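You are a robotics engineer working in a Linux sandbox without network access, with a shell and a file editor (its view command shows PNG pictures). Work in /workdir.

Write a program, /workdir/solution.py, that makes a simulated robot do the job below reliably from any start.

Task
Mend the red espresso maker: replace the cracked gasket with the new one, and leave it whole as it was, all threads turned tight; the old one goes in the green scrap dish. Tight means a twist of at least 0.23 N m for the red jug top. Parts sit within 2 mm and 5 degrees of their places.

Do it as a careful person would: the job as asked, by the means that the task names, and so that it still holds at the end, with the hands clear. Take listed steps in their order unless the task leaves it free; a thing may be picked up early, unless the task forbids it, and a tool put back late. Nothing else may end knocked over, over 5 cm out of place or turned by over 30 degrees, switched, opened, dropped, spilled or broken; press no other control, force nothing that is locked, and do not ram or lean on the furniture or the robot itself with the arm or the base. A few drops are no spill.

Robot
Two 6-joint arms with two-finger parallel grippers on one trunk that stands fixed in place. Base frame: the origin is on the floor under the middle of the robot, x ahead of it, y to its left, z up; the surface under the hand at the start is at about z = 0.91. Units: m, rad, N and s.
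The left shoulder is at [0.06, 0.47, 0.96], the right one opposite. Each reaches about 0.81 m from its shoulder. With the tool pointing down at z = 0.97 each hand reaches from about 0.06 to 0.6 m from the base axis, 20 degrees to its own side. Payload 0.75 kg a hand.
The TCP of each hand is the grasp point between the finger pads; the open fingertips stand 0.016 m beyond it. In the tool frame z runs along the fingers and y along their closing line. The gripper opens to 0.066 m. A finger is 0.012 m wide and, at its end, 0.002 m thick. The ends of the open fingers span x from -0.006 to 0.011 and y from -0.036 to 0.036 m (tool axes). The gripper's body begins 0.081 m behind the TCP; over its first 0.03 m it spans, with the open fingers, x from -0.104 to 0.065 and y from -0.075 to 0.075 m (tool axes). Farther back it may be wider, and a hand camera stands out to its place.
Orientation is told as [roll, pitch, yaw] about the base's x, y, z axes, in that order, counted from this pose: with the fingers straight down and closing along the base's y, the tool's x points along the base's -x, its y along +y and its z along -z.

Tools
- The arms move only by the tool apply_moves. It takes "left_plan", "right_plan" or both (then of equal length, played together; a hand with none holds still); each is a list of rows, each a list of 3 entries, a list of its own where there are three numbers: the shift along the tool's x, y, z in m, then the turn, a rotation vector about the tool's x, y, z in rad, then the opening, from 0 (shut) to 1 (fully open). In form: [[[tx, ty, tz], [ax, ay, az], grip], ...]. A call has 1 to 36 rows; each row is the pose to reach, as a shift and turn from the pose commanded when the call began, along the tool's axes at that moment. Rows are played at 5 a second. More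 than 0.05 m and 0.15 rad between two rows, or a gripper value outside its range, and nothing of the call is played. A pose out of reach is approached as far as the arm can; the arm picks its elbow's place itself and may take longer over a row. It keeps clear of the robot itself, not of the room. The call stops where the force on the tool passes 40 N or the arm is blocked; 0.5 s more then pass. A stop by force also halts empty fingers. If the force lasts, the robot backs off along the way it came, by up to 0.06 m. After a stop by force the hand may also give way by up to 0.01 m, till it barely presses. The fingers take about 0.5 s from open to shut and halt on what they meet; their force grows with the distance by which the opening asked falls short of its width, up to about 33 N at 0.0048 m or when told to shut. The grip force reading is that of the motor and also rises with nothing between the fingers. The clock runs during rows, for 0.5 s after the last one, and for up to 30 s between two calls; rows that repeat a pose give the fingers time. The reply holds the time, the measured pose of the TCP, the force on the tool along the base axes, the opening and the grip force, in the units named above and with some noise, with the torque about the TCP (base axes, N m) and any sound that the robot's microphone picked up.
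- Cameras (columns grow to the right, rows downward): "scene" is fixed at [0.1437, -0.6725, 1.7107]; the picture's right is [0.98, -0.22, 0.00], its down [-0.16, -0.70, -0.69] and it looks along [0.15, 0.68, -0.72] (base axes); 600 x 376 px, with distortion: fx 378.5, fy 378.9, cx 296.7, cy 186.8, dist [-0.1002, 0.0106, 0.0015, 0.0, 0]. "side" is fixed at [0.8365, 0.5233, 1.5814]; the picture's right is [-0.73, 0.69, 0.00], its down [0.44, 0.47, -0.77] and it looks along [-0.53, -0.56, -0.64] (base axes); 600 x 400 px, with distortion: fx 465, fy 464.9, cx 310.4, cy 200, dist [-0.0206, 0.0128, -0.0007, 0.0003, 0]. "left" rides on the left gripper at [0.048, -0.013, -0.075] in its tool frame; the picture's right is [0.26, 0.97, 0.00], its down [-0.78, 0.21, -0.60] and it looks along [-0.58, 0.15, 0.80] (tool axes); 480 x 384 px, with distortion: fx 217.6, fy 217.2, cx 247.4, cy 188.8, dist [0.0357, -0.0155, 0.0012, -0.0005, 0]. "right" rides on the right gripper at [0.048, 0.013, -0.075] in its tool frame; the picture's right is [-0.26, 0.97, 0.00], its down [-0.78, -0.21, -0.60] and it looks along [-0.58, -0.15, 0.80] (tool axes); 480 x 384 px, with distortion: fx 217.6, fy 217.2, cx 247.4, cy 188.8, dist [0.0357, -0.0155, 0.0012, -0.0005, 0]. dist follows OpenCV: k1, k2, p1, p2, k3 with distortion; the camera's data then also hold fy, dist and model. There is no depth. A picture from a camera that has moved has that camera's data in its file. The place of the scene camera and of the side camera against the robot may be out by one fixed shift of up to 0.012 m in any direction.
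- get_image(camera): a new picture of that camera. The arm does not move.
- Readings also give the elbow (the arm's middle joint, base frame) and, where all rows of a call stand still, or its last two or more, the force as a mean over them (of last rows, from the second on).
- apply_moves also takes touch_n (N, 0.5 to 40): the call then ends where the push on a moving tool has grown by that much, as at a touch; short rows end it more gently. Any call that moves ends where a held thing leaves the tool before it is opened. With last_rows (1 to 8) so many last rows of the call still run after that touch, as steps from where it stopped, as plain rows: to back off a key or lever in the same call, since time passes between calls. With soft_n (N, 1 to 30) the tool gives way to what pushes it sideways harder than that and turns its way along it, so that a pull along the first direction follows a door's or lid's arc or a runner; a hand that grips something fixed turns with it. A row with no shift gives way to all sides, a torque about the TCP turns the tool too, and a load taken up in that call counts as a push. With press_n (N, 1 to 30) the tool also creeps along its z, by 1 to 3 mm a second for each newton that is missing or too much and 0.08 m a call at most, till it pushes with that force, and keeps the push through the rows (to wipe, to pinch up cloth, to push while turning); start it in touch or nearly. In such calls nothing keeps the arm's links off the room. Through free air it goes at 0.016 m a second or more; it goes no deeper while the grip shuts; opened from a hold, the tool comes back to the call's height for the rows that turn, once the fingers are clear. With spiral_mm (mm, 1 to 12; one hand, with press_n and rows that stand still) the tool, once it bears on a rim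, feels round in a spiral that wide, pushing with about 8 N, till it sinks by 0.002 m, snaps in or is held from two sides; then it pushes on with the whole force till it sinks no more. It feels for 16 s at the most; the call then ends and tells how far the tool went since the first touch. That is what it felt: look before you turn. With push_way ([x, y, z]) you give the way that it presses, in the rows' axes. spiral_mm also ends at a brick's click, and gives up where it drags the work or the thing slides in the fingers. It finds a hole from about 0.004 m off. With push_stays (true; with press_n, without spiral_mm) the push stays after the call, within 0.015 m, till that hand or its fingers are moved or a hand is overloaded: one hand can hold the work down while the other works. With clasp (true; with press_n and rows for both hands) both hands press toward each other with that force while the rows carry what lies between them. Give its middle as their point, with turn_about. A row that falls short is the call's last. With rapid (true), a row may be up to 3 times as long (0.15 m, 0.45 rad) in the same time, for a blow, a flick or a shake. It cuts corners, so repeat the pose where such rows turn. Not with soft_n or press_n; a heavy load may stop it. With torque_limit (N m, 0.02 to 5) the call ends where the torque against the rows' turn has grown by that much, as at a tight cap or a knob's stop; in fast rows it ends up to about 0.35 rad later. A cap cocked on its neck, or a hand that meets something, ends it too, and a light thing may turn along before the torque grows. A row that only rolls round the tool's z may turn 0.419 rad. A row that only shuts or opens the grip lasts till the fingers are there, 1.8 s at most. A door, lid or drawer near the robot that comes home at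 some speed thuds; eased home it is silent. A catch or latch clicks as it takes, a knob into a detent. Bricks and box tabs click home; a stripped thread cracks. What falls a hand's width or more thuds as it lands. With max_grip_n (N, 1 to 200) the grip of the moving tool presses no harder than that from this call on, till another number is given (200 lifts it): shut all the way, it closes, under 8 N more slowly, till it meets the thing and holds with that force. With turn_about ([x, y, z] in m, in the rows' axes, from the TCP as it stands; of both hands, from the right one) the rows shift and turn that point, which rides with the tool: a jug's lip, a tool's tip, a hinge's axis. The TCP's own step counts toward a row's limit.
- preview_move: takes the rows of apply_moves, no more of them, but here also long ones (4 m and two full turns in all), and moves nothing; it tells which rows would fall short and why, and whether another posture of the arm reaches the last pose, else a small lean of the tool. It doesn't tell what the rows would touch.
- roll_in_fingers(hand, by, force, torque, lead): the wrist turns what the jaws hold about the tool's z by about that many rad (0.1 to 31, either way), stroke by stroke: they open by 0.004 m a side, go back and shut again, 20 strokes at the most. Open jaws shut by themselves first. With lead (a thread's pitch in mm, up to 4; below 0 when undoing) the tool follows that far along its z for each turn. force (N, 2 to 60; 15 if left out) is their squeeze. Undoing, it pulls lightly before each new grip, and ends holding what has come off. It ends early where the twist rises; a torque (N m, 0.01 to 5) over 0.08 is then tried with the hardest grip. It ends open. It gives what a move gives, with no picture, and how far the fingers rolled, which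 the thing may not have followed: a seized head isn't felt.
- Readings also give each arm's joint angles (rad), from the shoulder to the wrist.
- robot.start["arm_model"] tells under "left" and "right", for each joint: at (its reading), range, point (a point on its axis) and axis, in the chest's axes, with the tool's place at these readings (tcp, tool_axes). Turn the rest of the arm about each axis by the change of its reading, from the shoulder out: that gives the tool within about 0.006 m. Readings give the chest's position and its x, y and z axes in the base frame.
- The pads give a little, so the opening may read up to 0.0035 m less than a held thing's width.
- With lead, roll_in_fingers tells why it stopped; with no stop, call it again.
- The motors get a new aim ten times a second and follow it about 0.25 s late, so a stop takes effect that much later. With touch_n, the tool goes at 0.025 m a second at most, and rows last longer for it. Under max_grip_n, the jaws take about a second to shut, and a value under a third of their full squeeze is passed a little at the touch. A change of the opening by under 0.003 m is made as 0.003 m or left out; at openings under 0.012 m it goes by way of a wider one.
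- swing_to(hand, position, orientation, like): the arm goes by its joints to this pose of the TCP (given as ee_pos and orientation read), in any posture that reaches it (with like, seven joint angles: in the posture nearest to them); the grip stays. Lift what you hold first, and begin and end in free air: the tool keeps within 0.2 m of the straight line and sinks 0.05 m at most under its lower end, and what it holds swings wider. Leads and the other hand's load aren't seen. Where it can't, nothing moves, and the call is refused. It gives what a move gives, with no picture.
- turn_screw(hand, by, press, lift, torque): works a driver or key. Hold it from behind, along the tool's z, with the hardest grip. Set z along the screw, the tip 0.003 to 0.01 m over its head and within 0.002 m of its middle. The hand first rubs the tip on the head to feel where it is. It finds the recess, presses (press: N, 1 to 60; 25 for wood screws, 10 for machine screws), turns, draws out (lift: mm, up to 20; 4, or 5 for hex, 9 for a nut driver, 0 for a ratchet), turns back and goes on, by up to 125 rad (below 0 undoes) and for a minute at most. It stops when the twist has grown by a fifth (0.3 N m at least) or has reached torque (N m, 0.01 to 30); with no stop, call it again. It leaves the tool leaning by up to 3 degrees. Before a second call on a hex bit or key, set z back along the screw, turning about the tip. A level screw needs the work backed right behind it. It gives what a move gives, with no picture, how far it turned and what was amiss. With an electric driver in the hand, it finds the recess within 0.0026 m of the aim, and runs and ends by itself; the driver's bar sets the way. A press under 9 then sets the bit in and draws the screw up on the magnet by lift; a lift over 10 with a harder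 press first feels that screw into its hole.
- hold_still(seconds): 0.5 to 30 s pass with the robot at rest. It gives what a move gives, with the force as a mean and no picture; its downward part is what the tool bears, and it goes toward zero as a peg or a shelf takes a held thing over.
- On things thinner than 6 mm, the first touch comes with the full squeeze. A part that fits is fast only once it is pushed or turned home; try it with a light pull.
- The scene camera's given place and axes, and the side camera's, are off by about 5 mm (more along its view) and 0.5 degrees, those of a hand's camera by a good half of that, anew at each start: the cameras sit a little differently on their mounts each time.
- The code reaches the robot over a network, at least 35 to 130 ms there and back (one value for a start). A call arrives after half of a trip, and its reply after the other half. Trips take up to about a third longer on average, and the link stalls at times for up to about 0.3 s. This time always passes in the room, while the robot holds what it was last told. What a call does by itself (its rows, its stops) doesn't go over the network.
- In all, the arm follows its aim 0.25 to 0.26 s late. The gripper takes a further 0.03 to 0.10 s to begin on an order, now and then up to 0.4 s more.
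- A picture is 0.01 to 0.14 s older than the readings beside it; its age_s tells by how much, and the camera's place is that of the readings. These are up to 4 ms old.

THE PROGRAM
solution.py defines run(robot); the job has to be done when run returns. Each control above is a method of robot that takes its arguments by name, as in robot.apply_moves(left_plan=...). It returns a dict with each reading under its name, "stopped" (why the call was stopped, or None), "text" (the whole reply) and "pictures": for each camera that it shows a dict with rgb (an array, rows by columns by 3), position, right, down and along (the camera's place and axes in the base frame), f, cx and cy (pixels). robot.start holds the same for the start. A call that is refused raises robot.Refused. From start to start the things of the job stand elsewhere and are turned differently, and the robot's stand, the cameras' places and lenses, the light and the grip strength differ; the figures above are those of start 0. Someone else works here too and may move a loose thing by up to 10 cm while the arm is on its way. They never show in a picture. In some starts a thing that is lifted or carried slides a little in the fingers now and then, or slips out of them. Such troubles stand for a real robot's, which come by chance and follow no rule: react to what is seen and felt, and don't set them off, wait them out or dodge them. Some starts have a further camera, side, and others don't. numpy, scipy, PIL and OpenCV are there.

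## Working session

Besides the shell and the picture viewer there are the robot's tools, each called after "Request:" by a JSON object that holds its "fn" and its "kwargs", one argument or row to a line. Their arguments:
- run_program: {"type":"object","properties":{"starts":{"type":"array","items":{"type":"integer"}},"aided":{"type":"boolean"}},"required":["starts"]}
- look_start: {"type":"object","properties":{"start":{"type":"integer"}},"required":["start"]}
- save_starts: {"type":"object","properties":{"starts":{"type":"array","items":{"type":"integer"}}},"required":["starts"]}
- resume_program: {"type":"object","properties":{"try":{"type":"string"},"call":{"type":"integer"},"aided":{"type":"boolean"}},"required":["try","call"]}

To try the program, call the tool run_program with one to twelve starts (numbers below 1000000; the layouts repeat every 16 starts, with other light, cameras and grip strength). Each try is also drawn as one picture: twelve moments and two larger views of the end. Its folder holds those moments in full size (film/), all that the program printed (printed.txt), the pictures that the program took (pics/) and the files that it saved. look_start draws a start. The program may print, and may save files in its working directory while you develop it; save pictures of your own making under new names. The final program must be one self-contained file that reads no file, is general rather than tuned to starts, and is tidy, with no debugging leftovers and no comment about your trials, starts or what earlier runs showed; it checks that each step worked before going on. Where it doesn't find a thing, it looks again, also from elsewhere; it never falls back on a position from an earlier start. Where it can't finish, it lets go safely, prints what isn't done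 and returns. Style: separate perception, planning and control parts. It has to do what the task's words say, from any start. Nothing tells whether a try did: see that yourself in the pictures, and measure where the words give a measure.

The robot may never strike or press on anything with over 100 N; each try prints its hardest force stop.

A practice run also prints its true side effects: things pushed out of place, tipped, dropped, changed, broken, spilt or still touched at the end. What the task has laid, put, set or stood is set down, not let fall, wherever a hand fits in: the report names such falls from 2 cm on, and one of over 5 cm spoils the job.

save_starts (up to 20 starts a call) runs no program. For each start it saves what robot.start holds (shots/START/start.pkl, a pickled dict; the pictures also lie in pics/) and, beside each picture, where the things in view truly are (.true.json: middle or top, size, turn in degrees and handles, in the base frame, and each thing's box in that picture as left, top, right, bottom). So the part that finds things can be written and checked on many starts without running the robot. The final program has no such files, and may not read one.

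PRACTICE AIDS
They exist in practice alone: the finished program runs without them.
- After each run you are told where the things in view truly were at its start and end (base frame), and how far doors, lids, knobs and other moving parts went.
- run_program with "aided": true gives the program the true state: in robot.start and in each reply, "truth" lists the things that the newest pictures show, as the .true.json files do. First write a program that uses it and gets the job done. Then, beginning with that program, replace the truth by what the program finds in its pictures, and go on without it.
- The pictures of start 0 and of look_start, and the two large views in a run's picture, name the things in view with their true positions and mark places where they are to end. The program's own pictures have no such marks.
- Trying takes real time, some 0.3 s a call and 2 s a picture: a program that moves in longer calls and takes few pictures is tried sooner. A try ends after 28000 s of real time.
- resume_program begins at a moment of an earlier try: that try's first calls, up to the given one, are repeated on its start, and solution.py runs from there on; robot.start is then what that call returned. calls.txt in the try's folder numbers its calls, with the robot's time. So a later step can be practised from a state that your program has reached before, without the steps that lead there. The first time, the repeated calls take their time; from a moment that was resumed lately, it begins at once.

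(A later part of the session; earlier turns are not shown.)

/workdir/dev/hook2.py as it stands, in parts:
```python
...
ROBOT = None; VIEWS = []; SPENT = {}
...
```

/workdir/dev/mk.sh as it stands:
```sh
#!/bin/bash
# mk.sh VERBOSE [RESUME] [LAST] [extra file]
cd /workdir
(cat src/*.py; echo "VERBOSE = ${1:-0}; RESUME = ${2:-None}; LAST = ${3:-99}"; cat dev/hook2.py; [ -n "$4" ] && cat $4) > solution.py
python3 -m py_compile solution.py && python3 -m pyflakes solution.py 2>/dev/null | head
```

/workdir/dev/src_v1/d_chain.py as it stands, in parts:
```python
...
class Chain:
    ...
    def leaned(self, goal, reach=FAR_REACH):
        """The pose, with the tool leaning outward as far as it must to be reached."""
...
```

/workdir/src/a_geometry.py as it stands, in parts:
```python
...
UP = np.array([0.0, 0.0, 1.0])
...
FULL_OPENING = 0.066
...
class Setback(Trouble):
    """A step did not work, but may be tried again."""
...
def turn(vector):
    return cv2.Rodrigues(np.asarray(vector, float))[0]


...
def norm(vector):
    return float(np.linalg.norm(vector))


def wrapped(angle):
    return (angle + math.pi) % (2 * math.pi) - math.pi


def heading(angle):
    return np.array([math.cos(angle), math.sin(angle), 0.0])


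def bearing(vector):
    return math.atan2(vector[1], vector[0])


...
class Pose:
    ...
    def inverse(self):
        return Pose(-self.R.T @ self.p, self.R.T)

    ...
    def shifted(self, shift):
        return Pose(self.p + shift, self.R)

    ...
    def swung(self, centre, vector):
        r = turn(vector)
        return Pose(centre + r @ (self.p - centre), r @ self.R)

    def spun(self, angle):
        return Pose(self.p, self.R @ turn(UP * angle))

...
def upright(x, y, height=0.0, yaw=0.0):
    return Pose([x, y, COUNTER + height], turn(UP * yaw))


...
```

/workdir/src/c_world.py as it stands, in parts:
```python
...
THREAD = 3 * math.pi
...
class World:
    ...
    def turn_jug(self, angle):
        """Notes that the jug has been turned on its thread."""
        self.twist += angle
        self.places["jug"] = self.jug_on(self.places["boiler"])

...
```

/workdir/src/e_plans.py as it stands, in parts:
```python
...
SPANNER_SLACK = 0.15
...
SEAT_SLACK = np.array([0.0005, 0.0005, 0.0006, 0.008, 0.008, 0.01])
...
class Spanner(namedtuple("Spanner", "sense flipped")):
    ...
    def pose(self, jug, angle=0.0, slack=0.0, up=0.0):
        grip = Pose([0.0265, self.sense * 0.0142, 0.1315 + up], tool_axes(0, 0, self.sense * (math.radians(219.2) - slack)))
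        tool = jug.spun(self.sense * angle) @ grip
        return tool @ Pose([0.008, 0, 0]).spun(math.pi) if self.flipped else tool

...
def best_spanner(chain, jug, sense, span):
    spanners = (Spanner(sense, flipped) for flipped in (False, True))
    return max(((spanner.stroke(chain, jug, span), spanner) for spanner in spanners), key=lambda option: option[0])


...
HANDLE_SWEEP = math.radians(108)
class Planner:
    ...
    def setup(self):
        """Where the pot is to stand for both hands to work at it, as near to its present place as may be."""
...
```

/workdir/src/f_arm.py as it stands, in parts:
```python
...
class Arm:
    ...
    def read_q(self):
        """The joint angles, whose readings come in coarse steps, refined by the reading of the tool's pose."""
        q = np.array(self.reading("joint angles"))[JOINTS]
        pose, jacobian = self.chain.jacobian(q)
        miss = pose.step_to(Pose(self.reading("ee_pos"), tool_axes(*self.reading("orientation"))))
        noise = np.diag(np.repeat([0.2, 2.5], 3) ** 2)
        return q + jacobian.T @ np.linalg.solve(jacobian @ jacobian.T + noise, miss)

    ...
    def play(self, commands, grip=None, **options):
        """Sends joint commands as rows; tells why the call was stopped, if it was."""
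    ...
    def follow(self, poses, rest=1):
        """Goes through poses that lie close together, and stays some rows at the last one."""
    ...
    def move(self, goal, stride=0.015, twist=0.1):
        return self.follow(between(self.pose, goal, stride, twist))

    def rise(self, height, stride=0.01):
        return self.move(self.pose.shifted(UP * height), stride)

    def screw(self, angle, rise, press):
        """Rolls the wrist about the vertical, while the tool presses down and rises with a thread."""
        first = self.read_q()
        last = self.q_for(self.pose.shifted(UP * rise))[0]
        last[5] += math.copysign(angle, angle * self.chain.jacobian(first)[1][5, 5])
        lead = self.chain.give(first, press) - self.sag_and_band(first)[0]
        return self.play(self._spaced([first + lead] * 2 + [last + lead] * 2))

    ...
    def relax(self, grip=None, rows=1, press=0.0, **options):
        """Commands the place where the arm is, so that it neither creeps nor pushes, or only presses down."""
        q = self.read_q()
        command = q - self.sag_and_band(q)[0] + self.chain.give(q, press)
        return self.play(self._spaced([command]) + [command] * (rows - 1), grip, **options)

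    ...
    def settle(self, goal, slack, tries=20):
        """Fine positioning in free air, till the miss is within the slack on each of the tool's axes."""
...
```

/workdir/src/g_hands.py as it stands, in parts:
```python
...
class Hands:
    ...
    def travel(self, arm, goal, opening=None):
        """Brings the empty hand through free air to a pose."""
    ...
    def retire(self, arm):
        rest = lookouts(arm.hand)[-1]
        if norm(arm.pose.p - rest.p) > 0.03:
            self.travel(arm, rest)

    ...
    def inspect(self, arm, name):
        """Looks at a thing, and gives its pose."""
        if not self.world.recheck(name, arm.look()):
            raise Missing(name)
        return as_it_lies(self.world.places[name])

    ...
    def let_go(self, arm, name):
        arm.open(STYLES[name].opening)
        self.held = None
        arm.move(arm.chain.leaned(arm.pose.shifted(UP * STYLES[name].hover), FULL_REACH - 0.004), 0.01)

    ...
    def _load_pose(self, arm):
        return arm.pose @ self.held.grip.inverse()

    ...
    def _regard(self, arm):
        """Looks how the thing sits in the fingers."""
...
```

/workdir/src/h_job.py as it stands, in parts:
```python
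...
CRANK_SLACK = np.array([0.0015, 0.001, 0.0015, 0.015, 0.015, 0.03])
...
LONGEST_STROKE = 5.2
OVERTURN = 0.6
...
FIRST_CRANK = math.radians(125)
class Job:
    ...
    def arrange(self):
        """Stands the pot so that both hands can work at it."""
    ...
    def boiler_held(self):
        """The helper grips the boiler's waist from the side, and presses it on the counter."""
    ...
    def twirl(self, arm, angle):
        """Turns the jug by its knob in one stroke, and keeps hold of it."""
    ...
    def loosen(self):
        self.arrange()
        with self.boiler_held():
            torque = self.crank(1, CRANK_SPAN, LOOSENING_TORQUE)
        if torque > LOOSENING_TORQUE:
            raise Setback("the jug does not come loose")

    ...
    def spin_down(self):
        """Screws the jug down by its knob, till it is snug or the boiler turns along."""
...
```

```bash
cd /workdir; cat src/b_counter.py
```

```text
# ----------------------------------------------------------------------------
# Perception: pictures, and where they were taken from
# ----------------------------------------------------------------------------

MAP_ORIGIN = np.array([0.22, -0.50])
MAP_SHAPE = (1140, 660)
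MAP_STEP = 0.001
MAP_X, MAP_Y = np.meshgrid((MAP_ORIGIN[0] + MAP_STEP * np.arange(MAP_SHAPE[1])).astype(np.float32),
                           (MAP_ORIGIN[1] + MAP_STEP * np.arange(MAP_SHAPE[0])).astype(np.float32))


class View:
    """A picture with its lens and the best known pose of its camera."""

    def __init__(self, camera, picture):
        self.camera = camera
        self.rgb = np.asarray(picture["rgb"])[..., :3]
        self.height, self.width = self.rgb.shape[:2]
        self.focal = (float(picture["f"]), float(picture.get("fy", picture["f"])))
        self.centre = (float(picture["cx"]), float(picture["cy"]))
        self.distortion = [float(k) for k in picture.get("dist", [0] * 5)]
        self.told = Pose(picture["position"],
                         squared_up(np.array([picture["right"], picture["down"], picture["along"]]).T))
        self.pose = self.told
        self.located = False
        self.smooth = cv2.GaussianBlur(self.rgb.astype(np.float32), (0, 0), 0.6)
        self.light = self.smooth.mean(2)
        self.level, self.tint = self._counter_colour()
        self.colour = self.smooth / (self.level * np.exp(self.tint))

    def _counter_colour(self):
        """Brightness and colour cast, taken from the bare counter."""
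        spots = np.stack([MAP_X[200:1050:4, 80:430:4], MAP_Y[200:1050:4, 80:430:4]], -1).reshape(-1, 2)
        spots = np.c_[spots, np.full(len(spots), COUNTER)]
        pixels = self.project(spots)[self.shows(spots)].astype(int)
        rgb = self.smooth[pixels[:, 1], pixels[:, 0]] if len(pixels) > 50 else self.smooth[::4, ::4].reshape(-1, 3)
        light = rgb.mean(1) + 1
        cast = np.log((rgb + 1) / light[:, None])
        bare = (light > 0.6 * np.percentile(light, 85)) & (np.abs(cast).max(1) < 0.3)
        if bare.sum() < 20:
            bare[:] = True
        return float(np.median(light[bare])), np.median(cast[bare], 0).astype(np.float32)

    def pixels(self, local):
        depth = np.maximum(local[..., 2], 1e-4)
        x = np.clip(local[..., 0] / depth, -1.7, 1.7)
        y = np.clip(local[..., 1] / depth, -1.7, 1.7)
        k1, k2, p1, p2, k3 = self.distortion
        r2 = x * x + y * y
        gain = 1 + r2 * (k1 + r2 * (k2 + r2 * k3))
        u = x * gain + 2 * p1 * x * y + p2 * (r2 + 2 * x * x)
        v = y * gain + p1 * (r2 + 2 * y * y) + 2 * p2 * x * y
        return np.stack([u * self.focal[0] + self.centre[0], v * self.focal[1] + self.centre[1]], -1)

    def project(self, points):
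        return self.pixels(self.pose.inward(points))

    def inside(self, pixels, margin=2):
        return ((pixels[..., 0] > margin) & (pixels[..., 0] < self.width - 1 - margin)
                & (pixels[..., 1] > margin) & (pixels[..., 1] < self.height - 1 - margin))

    def shows(self, points):
        local = self.pose.inward(points)
        return (np.hypot(local[..., 0], local[..., 1]) < 1.6 * local[..., 2]) & self.inside(self.pixels(local))

    def rays(self, pixels):
        pixels = np.asarray(pixels, float)
        lens = np.array([[self.focal[0], 0, self.centre[0]], [0, self.focal[1], self.centre[1]], [0, 0, 1]])
        flat = cv2.undistortPoints(pixels.reshape(-1, 1, 2), lens, np.array(self.distortion)).reshape(pixels.shape)
        return np.concatenate([flat, np.ones(flat.shape[:-1] + (1,))], -1) @ self.pose.R.T

    def at_height(self, pixels, height):
        rays = self.rays(pixels)
        return self.pose.p + rays * ((COUNTER + height - self.pose.p[2]) / rays[..., 2:])

    def sample(self, image, points):
        pixels = self.project(points)
        return map_coordinates(image, [pixels[..., 1], pixels[..., 0]], order=1, mode="nearest")

    def bare_counter(self):
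        """Mask of what has the counter's colour, its small speckles included."""
        colour = cv2.GaussianBlur(self.colour, (0, 0), 0.8) + 0.06
        light = colour.mean(2)
        tinted = np.abs(np.log(colour / light[..., None])).max(2) > 0.17
        dark = light < 0.5
        large = cv2.morphologyEx((tinted | dark).astype(np.uint8), cv2.MORPH_OPEN, disc(5))
        bright = cv2.morphologyEx((tinted & ~dark).astype(np.uint8), cv2.MORPH_OPEN, disc(1))
        return ((cv2.dilate(large, disc(3)) | cv2.dilate(bright, disc(2))) == 0).astype(np.uint8)

    def speckles(self, blur=1.0):
        """The counter's pattern as seen from straight above: pattern, where it is valid, size of a pixel there."""
        p, R = self.pose.p.astype(np.float32), self.pose.R.astype(np.float32)
        x, y, drop = MAP_X - p[0], MAP_Y - p[1], np.float32(max(p[2] - COUNTER, 0.005))
        local = np.stack([x * R[0, k] + y * R[1, k] - drop * R[2, k] for k in range(3)], -1)
        pixels = self.pixels(local)
        u, v = np.ascontiguousarray(pixels[..., 0]), np.ascontiguousarray(pixels[..., 1])
        depth = np.maximum(local[..., 2], 1e-3)
        size = np.sqrt(depth ** 3 / drop) / self.focal[0] * ((x * x + y * y) / drop ** 2 + 1) ** 0.125
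        valid = (self.inside(pixels) & (np.hypot(local[..., 0], local[..., 1]) < 1.6 * local[..., 2]) & (size < 0.006)
                 & (cv2.remap(self.bare_counter(), u, v, cv2.INTER_NEAREST) > 0)).astype(np.float32)
        grey = cv2.remap(np.log(self.light + 0.1 * self.level), u, v, cv2.INTER_CUBIC)
        ground = cv2.GaussianBlur(grey * valid, (0, 0), 6) / (cv2.GaussianBlur(valid, (0, 0), 6) + 1e-3)
        return cv2.GaussianBlur((grey - ground) * valid, (0, 0), blur) * valid, valid, size


def blobs(mask, least):
    """The connected parts of a mask with so many pixels or more, the largest first."""
    count, labels, stats, _ = cv2.connectedComponentsWithStats(mask.astype(np.uint8))
    order = sorted(range(1, count), key=lambda k: -stats[k, cv2.CC_STAT_AREA])
    return [labels == k for k in order if stats[k, cv2.CC_STAT_AREA] >= least]


def match_speckles(known, seen, reach, half=16, stride=16, least=0.55):
    """Finds patches of one top view in another; gives their places on the counter in both."""
    side = 2 * half + 1
    usable = ((cv2.blur(seen[1], (side, side)) > 0.85) & (cv2.blur(known[1], (side, side)) > 0.6)
              & (cv2.blur(seen[0] ** 2, (side, side)) > 0.015 ** 2))
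    padded, pairs = np.pad(known[0], reach), []
    for y, x in np.argwhere(usable[half:-half:stride, half:-half:stride]) * stride + half:
        score = cv2.matchTemplate(padded[y - half:y + half + 2 * reach + 1, x - half:x + half + 2 * reach + 1],
                                  seen[0][y - half:y + half + 1, x - half:x + half + 1], cv2.TM_CCOEFF_NORMED)
        _, best, _, (i, j) = cv2.minMaxLoc(score)
        if best > least and 0 < i < 2 * reach and 0 < j < 2 * reach:
            dx = 0.5 * (score[j, i + 1] - score[j, i - 1]) / (2 * best - score[j, i + 1] - score[j, i - 1] + 1e-9)
            dy = 0.5 * (score[j + 1, i] - score[j - 1, i]) / (2 * best - score[j + 1, i] - score[j - 1, i] + 1e-9)
            pairs.append((x + i - reach + dx, y + j - reach + dy, x, y))
    pairs = np.array(pairs).reshape(-1, 4)
    return MAP_ORIGIN + MAP_STEP * pairs[:, :2], MAP_ORIGIN + MAP_STEP * pairs[:, 2:]


def consistent(first, second, tolerance):
    """Keeps the matches that fit one plane."""
    if len(first) >= 10:
        found, keep = cv2.findHomography(second * 1000, first * 1000, cv2.RANSAC, tolerance * 1000, maxIters=3000)
        if found is not None and keep.sum() >= 10:
            return first[keep.ravel() > 0], second[keep.ravel() > 0]
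    return first[:0], second[:0]


def on_counter(places):
    return np.c_[places, np.full(len(places), COUNTER)]


def counter_hits(pose, local_rays):
    rays = local_rays @ pose.R.T
    return pose.p[:2] + rays[:, :2] * ((COUNTER - pose.p[2]) / rays[:, 2:])


class CounterMap:
    """A picture of the counter's speckles, made in this run, against which each camera is located."""

    # Stages of a search: reach and half the patch's side in map steps, tolerance in m, blur.
    WIDEST = ((110, 26, 0.005, 2.0), (20, 20, 0.003, 1.4), (4, 16, 0.0012, 1.0))
    WIDE = ((45, 22, 0.004, 1.5), (10, 18, 0.002, 1.2), (4, 16, 0.0012, 1.0))
    NARROW = ((12, 16, 0.002, 1.0), (4, 14, 0.001, 0.8))

    def __init__(self):
        self.views = []
        self._clear()

    def _clear(self):
        self.total = np.zeros(MAP_SHAPE, np.float32)
        self.weight = np.zeros(MAP_SHAPE, np.float32)

    def _paint(self, view):
        pattern, valid, size = view.speckles(0.7)
        weight = cv2.erode(valid, disc(2)) / (np.maximum(size, 0.0009) * 1000) ** 4
        self.total += pattern * weight
        self.weight += weight
        self.picture = (self.total / (self.weight + 1e-9), (self.weight > 0).astype(np.float32))

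    def _repaint(self):
        self._clear()
        for view in self.views:
            self._paint(view)

    def add(self, view):
        view.located = True
        self.views.append(view)
        self._paint(view)

    def locate(self, view, wide=False):
        """Corrects the view's pose; tells whether that worked."""
        guess = view.pose
        for stages in ([self.WIDEST, self.WIDE] if wide else [self.NARROW, self.WIDE]):
            for reach, half, tolerance, blur in stages:
                known, seen = match_speckles(self.picture, view.speckles(blur), reach, half, half - 2)
                tried = len(known)
                known, seen = consistent(known, seen, tolerance)
                if not len(known):
                    break
                rays = view.pose.inward(on_counter(seen))
                fit = least_squares(
                    lambda step: np.r_[(counter_hits(guess.nudged(step), rays) - known).ravel() / (0.4 * tolerance),
                                       step / np.repeat([0.015, 0.06], 3)],
                    guess.step_to(view.pose), loss="soft_l1", x_scale=np.repeat([0.01, 0.03], 3))
                view.pose = guess.nudged(fit.x)
            if len(known) >= max(25, 0.45 * tried) and norm(view.pose.p - guess.p) < (0.08 if wide else 0.03):
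                view.located = True
                return True
            view.pose = guess
        return False

    def adjust(self):
        """Adjusts the poses of all the map's views together, which also levels the map."""
        views = self.views
        tops = [view.speckles() for view in views]
        links = []
        for i in range(len(views)):
            for j in range(i):
                first, second = consistent(*match_speckles(tops[i], tops[j], 5, 16, 24, 0.6), 0.0012)
                if len(first):
                    column, row = ((second - MAP_ORIGIN) / MAP_STEP).round().astype(int).T
                    spread = 0.0001 + 0.15 * np.hypot(tops[i][2][row, column], tops[j][2][row, column])
                    links.append((i, j, views[i].pose.inward(on_counter(first)),
                                  views[j].pose.inward(on_counter(second)), spread[:, None]))
        trust = np.array([np.repeat([0.012, 0.06] if view.camera in HANDS else [0.008, 0.01], 3) for view in views])

        def misfit(steps):
            steps = steps.reshape(-1, 6)
            poses = [view.told.nudged(step) for view, step in zip(views, steps)]
            parts = [(steps / trust).ravel()]
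            for i, j, first, second, spread in links:
                size = ((poses[i].p[2] + poses[j].p[2] - 2 * COUNTER)
                        / (views[i].pose.p[2] + views[j].pose.p[2] - 2 * COUNTER))
                parts.append(((counter_hits(poses[i], first) - counter_hits(poses[j], second)) / spread / size).ravel())
            return np.concatenate(parts)

        fit = least_squares(misfit, np.concatenate([view.told.step_to(view.pose) for view in views]),
                            loss="soft_l1", x_scale=np.tile(np.repeat([0.01, 0.03], 3), len(views)), max_nfev=12)
        for view, step in zip(views, fit.x.reshape(-1, 6)):
            view.pose = view.told.nudged(step)
        self._repaint()

    def rescale(self, centre, factor):
        for view in self.views:
            view.pose = Pose(centre + factor * (view.pose.p - centre), view.pose.R)
        self._repaint()

    def bare(self):
        """Mask of the map where nothing stands: views from different places show the same speckles there, or it is a
        small patch amid those which some view shows speckled."""
        tops, best = [view.speckles(1.5)[:2] for view in self.views], np.zeros(MAP_SHAPE, np.float32)
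        for i, (first, first_valid) in enumerate(tops):
            for second, second_valid in tops[:i]:
                both = first_valid * second_valid
                share, product, one, two = (cv2.blur(image * both, (21, 21))
                                            for image in (both, first * second, first ** 2, second ** 2))
                likeness = product / np.sqrt((one.clip(0) + 1e-5) * (two.clip(0) + 1e-5))
                best = np.maximum(best, likeness * both * (share > 0.6))
        bare = cv2.morphologyEx((best > 0.75).astype(np.uint8), cv2.MORPH_OPEN, disc(4))
        bare = cv2.morphologyEx(bare, cv2.MORPH_CLOSE, disc(10))
        speckled = np.any([valid * cv2.blur(pattern ** 2, (21, 21)) > 0.012 ** 2 for pattern, valid in tops], 0)
        for patch in blobs(bare == 0, 1):
            if patch.sum() * MAP_STEP ** 2 < 0.015 and speckled[patch].mean() > 0.85:
                bare[patch] = 1
        return bare


def strongest_fall(image, pixels, normals, reach, gap=1.0):
    """Along each normal, the place where the image falls most: offset, size of the fall, values before and after."""
    offsets = np.arange(-reach - gap, reach + gap + 0.01, 0.25)
    line = pixels[:, None] + offsets[None, :, None] * normals[:, None]
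    values = map_coordinates(image, [line[..., 1], line[..., 0]], order=1, mode="nearest")
    span = int(round(8 * gap))
    fall = values[:, :-span] - values[:, span:]
    offsets = offsets[span // 2:-span // 2]
    best = (fall * (1 - 0.4 * (offsets / reach) ** 2)).argmax(1)
    rows = np.arange(len(pixels))
    peak = fall[rows, best]
    weight = np.maximum(fall - 0.6 * peak[:, None], 0) * (np.abs(offsets - offsets[best][:, None]) < 1.6)
    found = (weight * offsets).sum(1) / (weight.sum(1) + 1e-9)
    return found, peak, values[rows, best], values[rows, best + span]


# Straight edges of a finger in tool axes, y counted outward from its tip's inner face: from, to, samples.
FINGER_EDGES = (((0.00937, 0.00045, 0.01717), (0.01621, 0.01637, -0.018), np.linspace(0.08, 1, 16)),
                ((-0.00052, 0.0, 0.01604), (0.00937, 0.00045, 0.01717), np.linspace(0.2, 0.8, 5)),
                ((-0.02361, 0.00634, -0.048), (-0.00052, 0.0, 0.01604), np.linspace(0, 0.93, 16)))


def fit_mount(nominal, views):
    """The hand camera's true pose in tool axes, from the fingers' outlines in its own pictures."""
    def outline(view):
        points, ways, sides = [], [], []
        for side in (-1, 1):
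            for first, last, shares in FINGER_EDGES:
                first, last = ((np.array(end) + [0, view.opening / 2, 0]) * [1, side, 1] for end in (first, last))
                points += [first + share * (last - first) for share in shares]
                ways += [unit(last - first)] * len(shares)
                sides += [side] * len(shares)
        return np.array(points), np.array(ways), np.array(sides)[:, None]

    step = np.zeros(6)
    for reach in (25, 25, 12, 6, 4, 3):
        mount, marks = nominal.nudged(step), []
        for view in views:
            points, ways, sides = outline(view)
            pixels = view.pixels(mount.inward(points))
            along = unit(view.pixels(mount.inward(points + 1e-4 * ways)) - pixels)
            normals = np.c_[along[:, 1], -along[:, 0]] * sides
            light = view.colour.max(2)
            offset = strongest_fall(-np.log(light + 0.15), pixels, normals, reach)[0]
            pixels = pixels + offset[:, None] * normals
            offset, _, inner, outer = strongest_fall(-light, pixels, normals, 1.5)
            good = view.inside(pixels, 3) & (outer < 1.5 * inner - 0.08)
            marks.append((view, points[good], (pixels + offset[:, None] * normals)[good], normals[good]))

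        def misfit(step):
            mount = nominal.nudged(step)
            parts = [((view.pixels(mount.inward(points)) - pixels) * normals).sum(1) / 0.5
                     for view, points, pixels, normals in marks]
            return np.concatenate(parts + [step / np.repeat([0.003, 0.004], 3)])

        fit = least_squares(misfit, step, loss="cauchy", f_scale=max(1.5, reach / 4), x_scale=0.003)
        step = fit.x
    good = int((np.abs(fit.fun[:-6]) < 1.5).sum())
    return nominal.nudged(step) if good >= 30 * len(views) else None
```

```bash
cd /workdir; cat > dev/x10.py <<'E'
import resource
def T_(key): return ([t for t in ROBOT.truth if key in t['name']] or [None])[0]
def tw(): return (T_('red jug top')['yaw'] - T_('two-cup boiler')['yaw'] + 90) % 360 - 90
def zj(): return round(T_('red jug top')['foot_top_z'][0] * 1000 - 959)
def offs(key):
    p, b = T_(key), T_('two-cup boiler')
    if not p: return np.array([9.0, 9.0])
    d = (np.array(p['centre'][:2]) - b['centre'][:2]) * 1000
    return d + 11.3 * heading(math.radians(p['yaw']))[:2] if 'jug' in key else d
def parts():
    R = turn(UP * -math.radians(T_('two-cup boiler')['yaw']))[:2, :2]
    return [R @ offs(k) for k in ('plate', 'cracked')]
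def dither(arm):
    arm.relax(); q = arm.command; seen = []
    for k in range(1, 15):
        c = q.copy(); c[0] += 0.004 + 0.0009 * k if k < 8 else 0.0009 * (14 - k) - 0.004; c[4] += 0.006 + 0.0011 * k if k < 11 else -0.005
        arm.play([c]); seen.append(parts())
    m = np.mean(seen, 0); return 'P%.1f@%d G%.1f@%d' % tuple(x for v in m for x in (norm(v), math.degrees(bearing(v))))
def wobble(arm):
    q, mid, rows = arm.command, arm.read_q(), []
    for a in np.r_[np.arange(10) * math.pi / 4]:
        c = q.copy(); c[0] = mid[0] + 0.0105 * math.cos(a); c[4] = mid[4] + 0.015 * math.sin(a); rows += [c, c]
    c = q.copy(); c[0] = mid[0] - 0.001; c[4] = mid[4] - 0.002
    seen = []
    for part in (rows[:6], rows[6:10], rows[10:14], rows[14:18], rows[18:] + [c, c]):
        arm.play(part); seen.append('%.0f/%d' % (norm(offs('red jug top')) * 10, zj()))
    return ','.join(seen)
def hover(hands, arm, height):
    for _ in range(4):
        hands._regard(arm); miss = height - hands._load_pose(arm).height
        if abs(miss) < 0.0006: break
        arm.settle(arm.pose.shifted(UP * miss), np.array([0.002, 0.002, 0.0005, 0.01, 0.01, 0.05]), 6)
    return '%.1f/%d' % (hands._load_pose(arm).height * 1000, zj())
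def fine(self, sense, span, limit):
    world, hands, arm = self.world, self.hands, self.arms[self.setup.worker]
    jug = world.places["jug"]
    span, spanner = best_spanner(arm.chain, jug, sense, span)
    hands.travel(arm, arm.chain.leaned(spanner.pose(jug, 0, SPANNER_SLACK, 0.05)), FULL_OPENING)
    torque = 0.0; out = []
    for up in (0.022, 0.0):
        jug = hands.inspect(arm, "jug"); jug = world.places['jug'] = jug.spun(wrapped(math.radians(T_('red jug top')['yaw'] + 180) - jug.yaw)) if abs(wrapped(math.radians(T_('red jug top')['yaw'] + 180) - jug.yaw)) > 0.15 else jug
        goal = spanner.pose(jug, 0, SPANNER_SLACK, up)
        arm.move(goal, 0.005 + up / 4)
        arm.settle(goal, CRANK_SLACK)
    arm.move(spanner.pose(jug, 0, 0.05), twist=0.04); angle = -0.05
    while angle < span - 0.01 and torque < limit:
        d = (0.15 if tw() > 32 else 0.06) if sense < 0 else 0.08 if angle < 0.2 else 0.3
        arm.follow([spanner.pose(jug, angle + d * share) for share in (0.5, 1)])
        angle, torque = angle + d, arm.wrist_torque
        if tw() < 24 and (sense < 0 or angle < 0.25): out.append('%d:%02d' % (tw(), torque * 100))
    angle = max(0.0, angle + sense * wrapped(arm.pose.yaw - spanner.pose(jug, angle).yaw))
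    world.turn_jug(sense * angle)
    up = max(0.0, arm.pose.height - spanner.pose(jug).height - 0.002)
    arm.move(spanner.pose(jug, angle, SPANNER_SLACK, up), twist=0.05)
    arm.move(arm.chain.leaned(arm.pose.shifted(UP * (0.04 - up))), 0.008)
    sync(self); return ' '.join(out)
def sync(self):
    world = self.world; b = world.places['boiler']
    world.twist += wrapped(math.radians(tw()) - world.twist)
    world.places['boiler'] = upright(*b.p[:2], 0, math.radians(T_('two-cup boiler')['yaw'] + 180)); world.turn_jug(0)
def steps(self):
    global SNUG, FIRST_CRANK
    SNUG = math.radians(42); FIRST_CRANK = math.radians(80)
    world, hands = self.world, self.hands
    k0 = int(abs(T_('two-cup boiler')['centre'][0] * 1000 + T_('jug')['yaw'])) % 3; notes = []
    order = (['n', 'w2', 'w1', 'w2'], ['w1', 'n', 'w2', 'w1'], ['w2', 'w1', 'w2', 'n'])[k0]
    def reseat(v, first):
        def step():
            notes[:] = [v]; sync(self)
            if world.twist < SNUG: self.loosen()
            arm, helper = self.arms[self.setup.worker], self.arms[self.setup.helper]
            hands.retire(helper); top = THREAD + OVERTURN
            while top - world.twist > LONGEST_STROKE:
                self.twirl(arm, (top - world.twist) / 2); hands.let_go(arm, "jug"); sync(self)
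            self.twirl(arm, max(0.3, top - world.twist)); arm.relax(); sync(self)
            if world.twist < THREAD + 0.3: hands.let_go(arm, 'jug'); raise Setback('not at top')
            standing = arm.pose; jug = world.places['jug']; hands.held = hands.held._replace(grip=jug.inverse() @ standing)
            arm.rise(0.04 if first else 0.02, 0.004)
            if first: ROBOT.get_image(camera='scene'); ROBOT.get_image(camera='scene') if not T_('plate') else 0
            back = standing.swung(jug.p, UP * (THREAD - world.twist))
            arm.move(back.shifted(UP * 0.02)); back = back.shifted(np.r_[-offs('red jug top') / 1000, 0] + (arm.pose.p - back.p) * [1, 1, 0])
            arm.settle(back.shifted(UP * 0.017), SEAT_SLACK, 10); notes.append('over%.1f' % norm(offs('red jug top')))
            if v == 'w1':
                arm.move(back.shifted(UP * 0.0025), 0.003); notes.extend([hover(hands, arm, 0.008), wobble(arm)]); arm.move(arm.pose.shifted(UP * -0.006), 0.003)
            else: arm.move(back.shifted(UP * -0.004), 0.003)
            world.turn_jug(THREAD - world.twist); notes.append('set%d/%d' % (tw() - 180, zj())); hands.let_go(arm, "jug"); sync(self)
            if v == 'w2':
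                self.twirl(arm, OVERTURN); arm.relax(); notes.append('top%d' % (tw() - 180))
                hands.held = hands.held._replace(grip=world.places['jug'].inverse() @ arm.pose)
                arm.rise(0.002); notes.extend([hover(hands, arm, 0.0073), wobble(arm)]); arm.move(arm.pose.shifted(UP * -0.005), 0.003)
                arm.screw(-1.2, -0.0004, 14); world.turn_jug(-1.2); hands.let_go(arm, 'jug'); sync(self)
            for share in (0.5, 1):
                self.twirl(arm, share * (SNUG - world.twist))
                if share == 1: notes.append(dither(arm))
                hands.let_go(arm, 'jug'); sync(self)
        return ('reseat', step)
    def test(again):
        def step():
            sync(self); hands.inspect(self.arms[self.setup.worker], 'jug'); sync(self)
            if world.twist > FIRST_CRANK: self.spin_down()
            self.arrange()
            with self.boiler_held():
                down = fine(self, -1, min(2.2, HANDLE_SWEEP + wrapped(world.places['jug'].yaw - self.setup.way)), 0.45)
                up = fine(self, 1, math.radians(62) - world.twist if again else 0.2, 1.5)
            print('CYCLE', *notes, '|', down, '|', up, '| rss', resource.getrusage(0).ru_maxrss // 1024, flush=True)
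        return ('test', step)
    return [("find", self.survey)] + sum(([reseat(v, k == 0), test(k < 3)] for k, v in enumerate(order)), [])
Job.steps = steps
_say = say
def say(*a):
    if a[0] in ('SETBACK', '== TROUBLE', 'STOPPED', 'SOUND'): _say(*a)
Job.withdraw = lambda self: None
def save(o, f): pass
class Nothing(list):
    def append(s, x): pass
VIEWS = Nothing()
E
dev/mk.sh 0 None 99 dev/x10.py; (for i in $(seq 1 100); do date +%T; free -m | sed -n 2p; ps -eo rss,pcpu,cmd --sort=-rss | head -4 | cut -c1-120; sleep 30; done > /tmp/mem.txt 2>&1 &) ; echo ok
```

```text
ok
```

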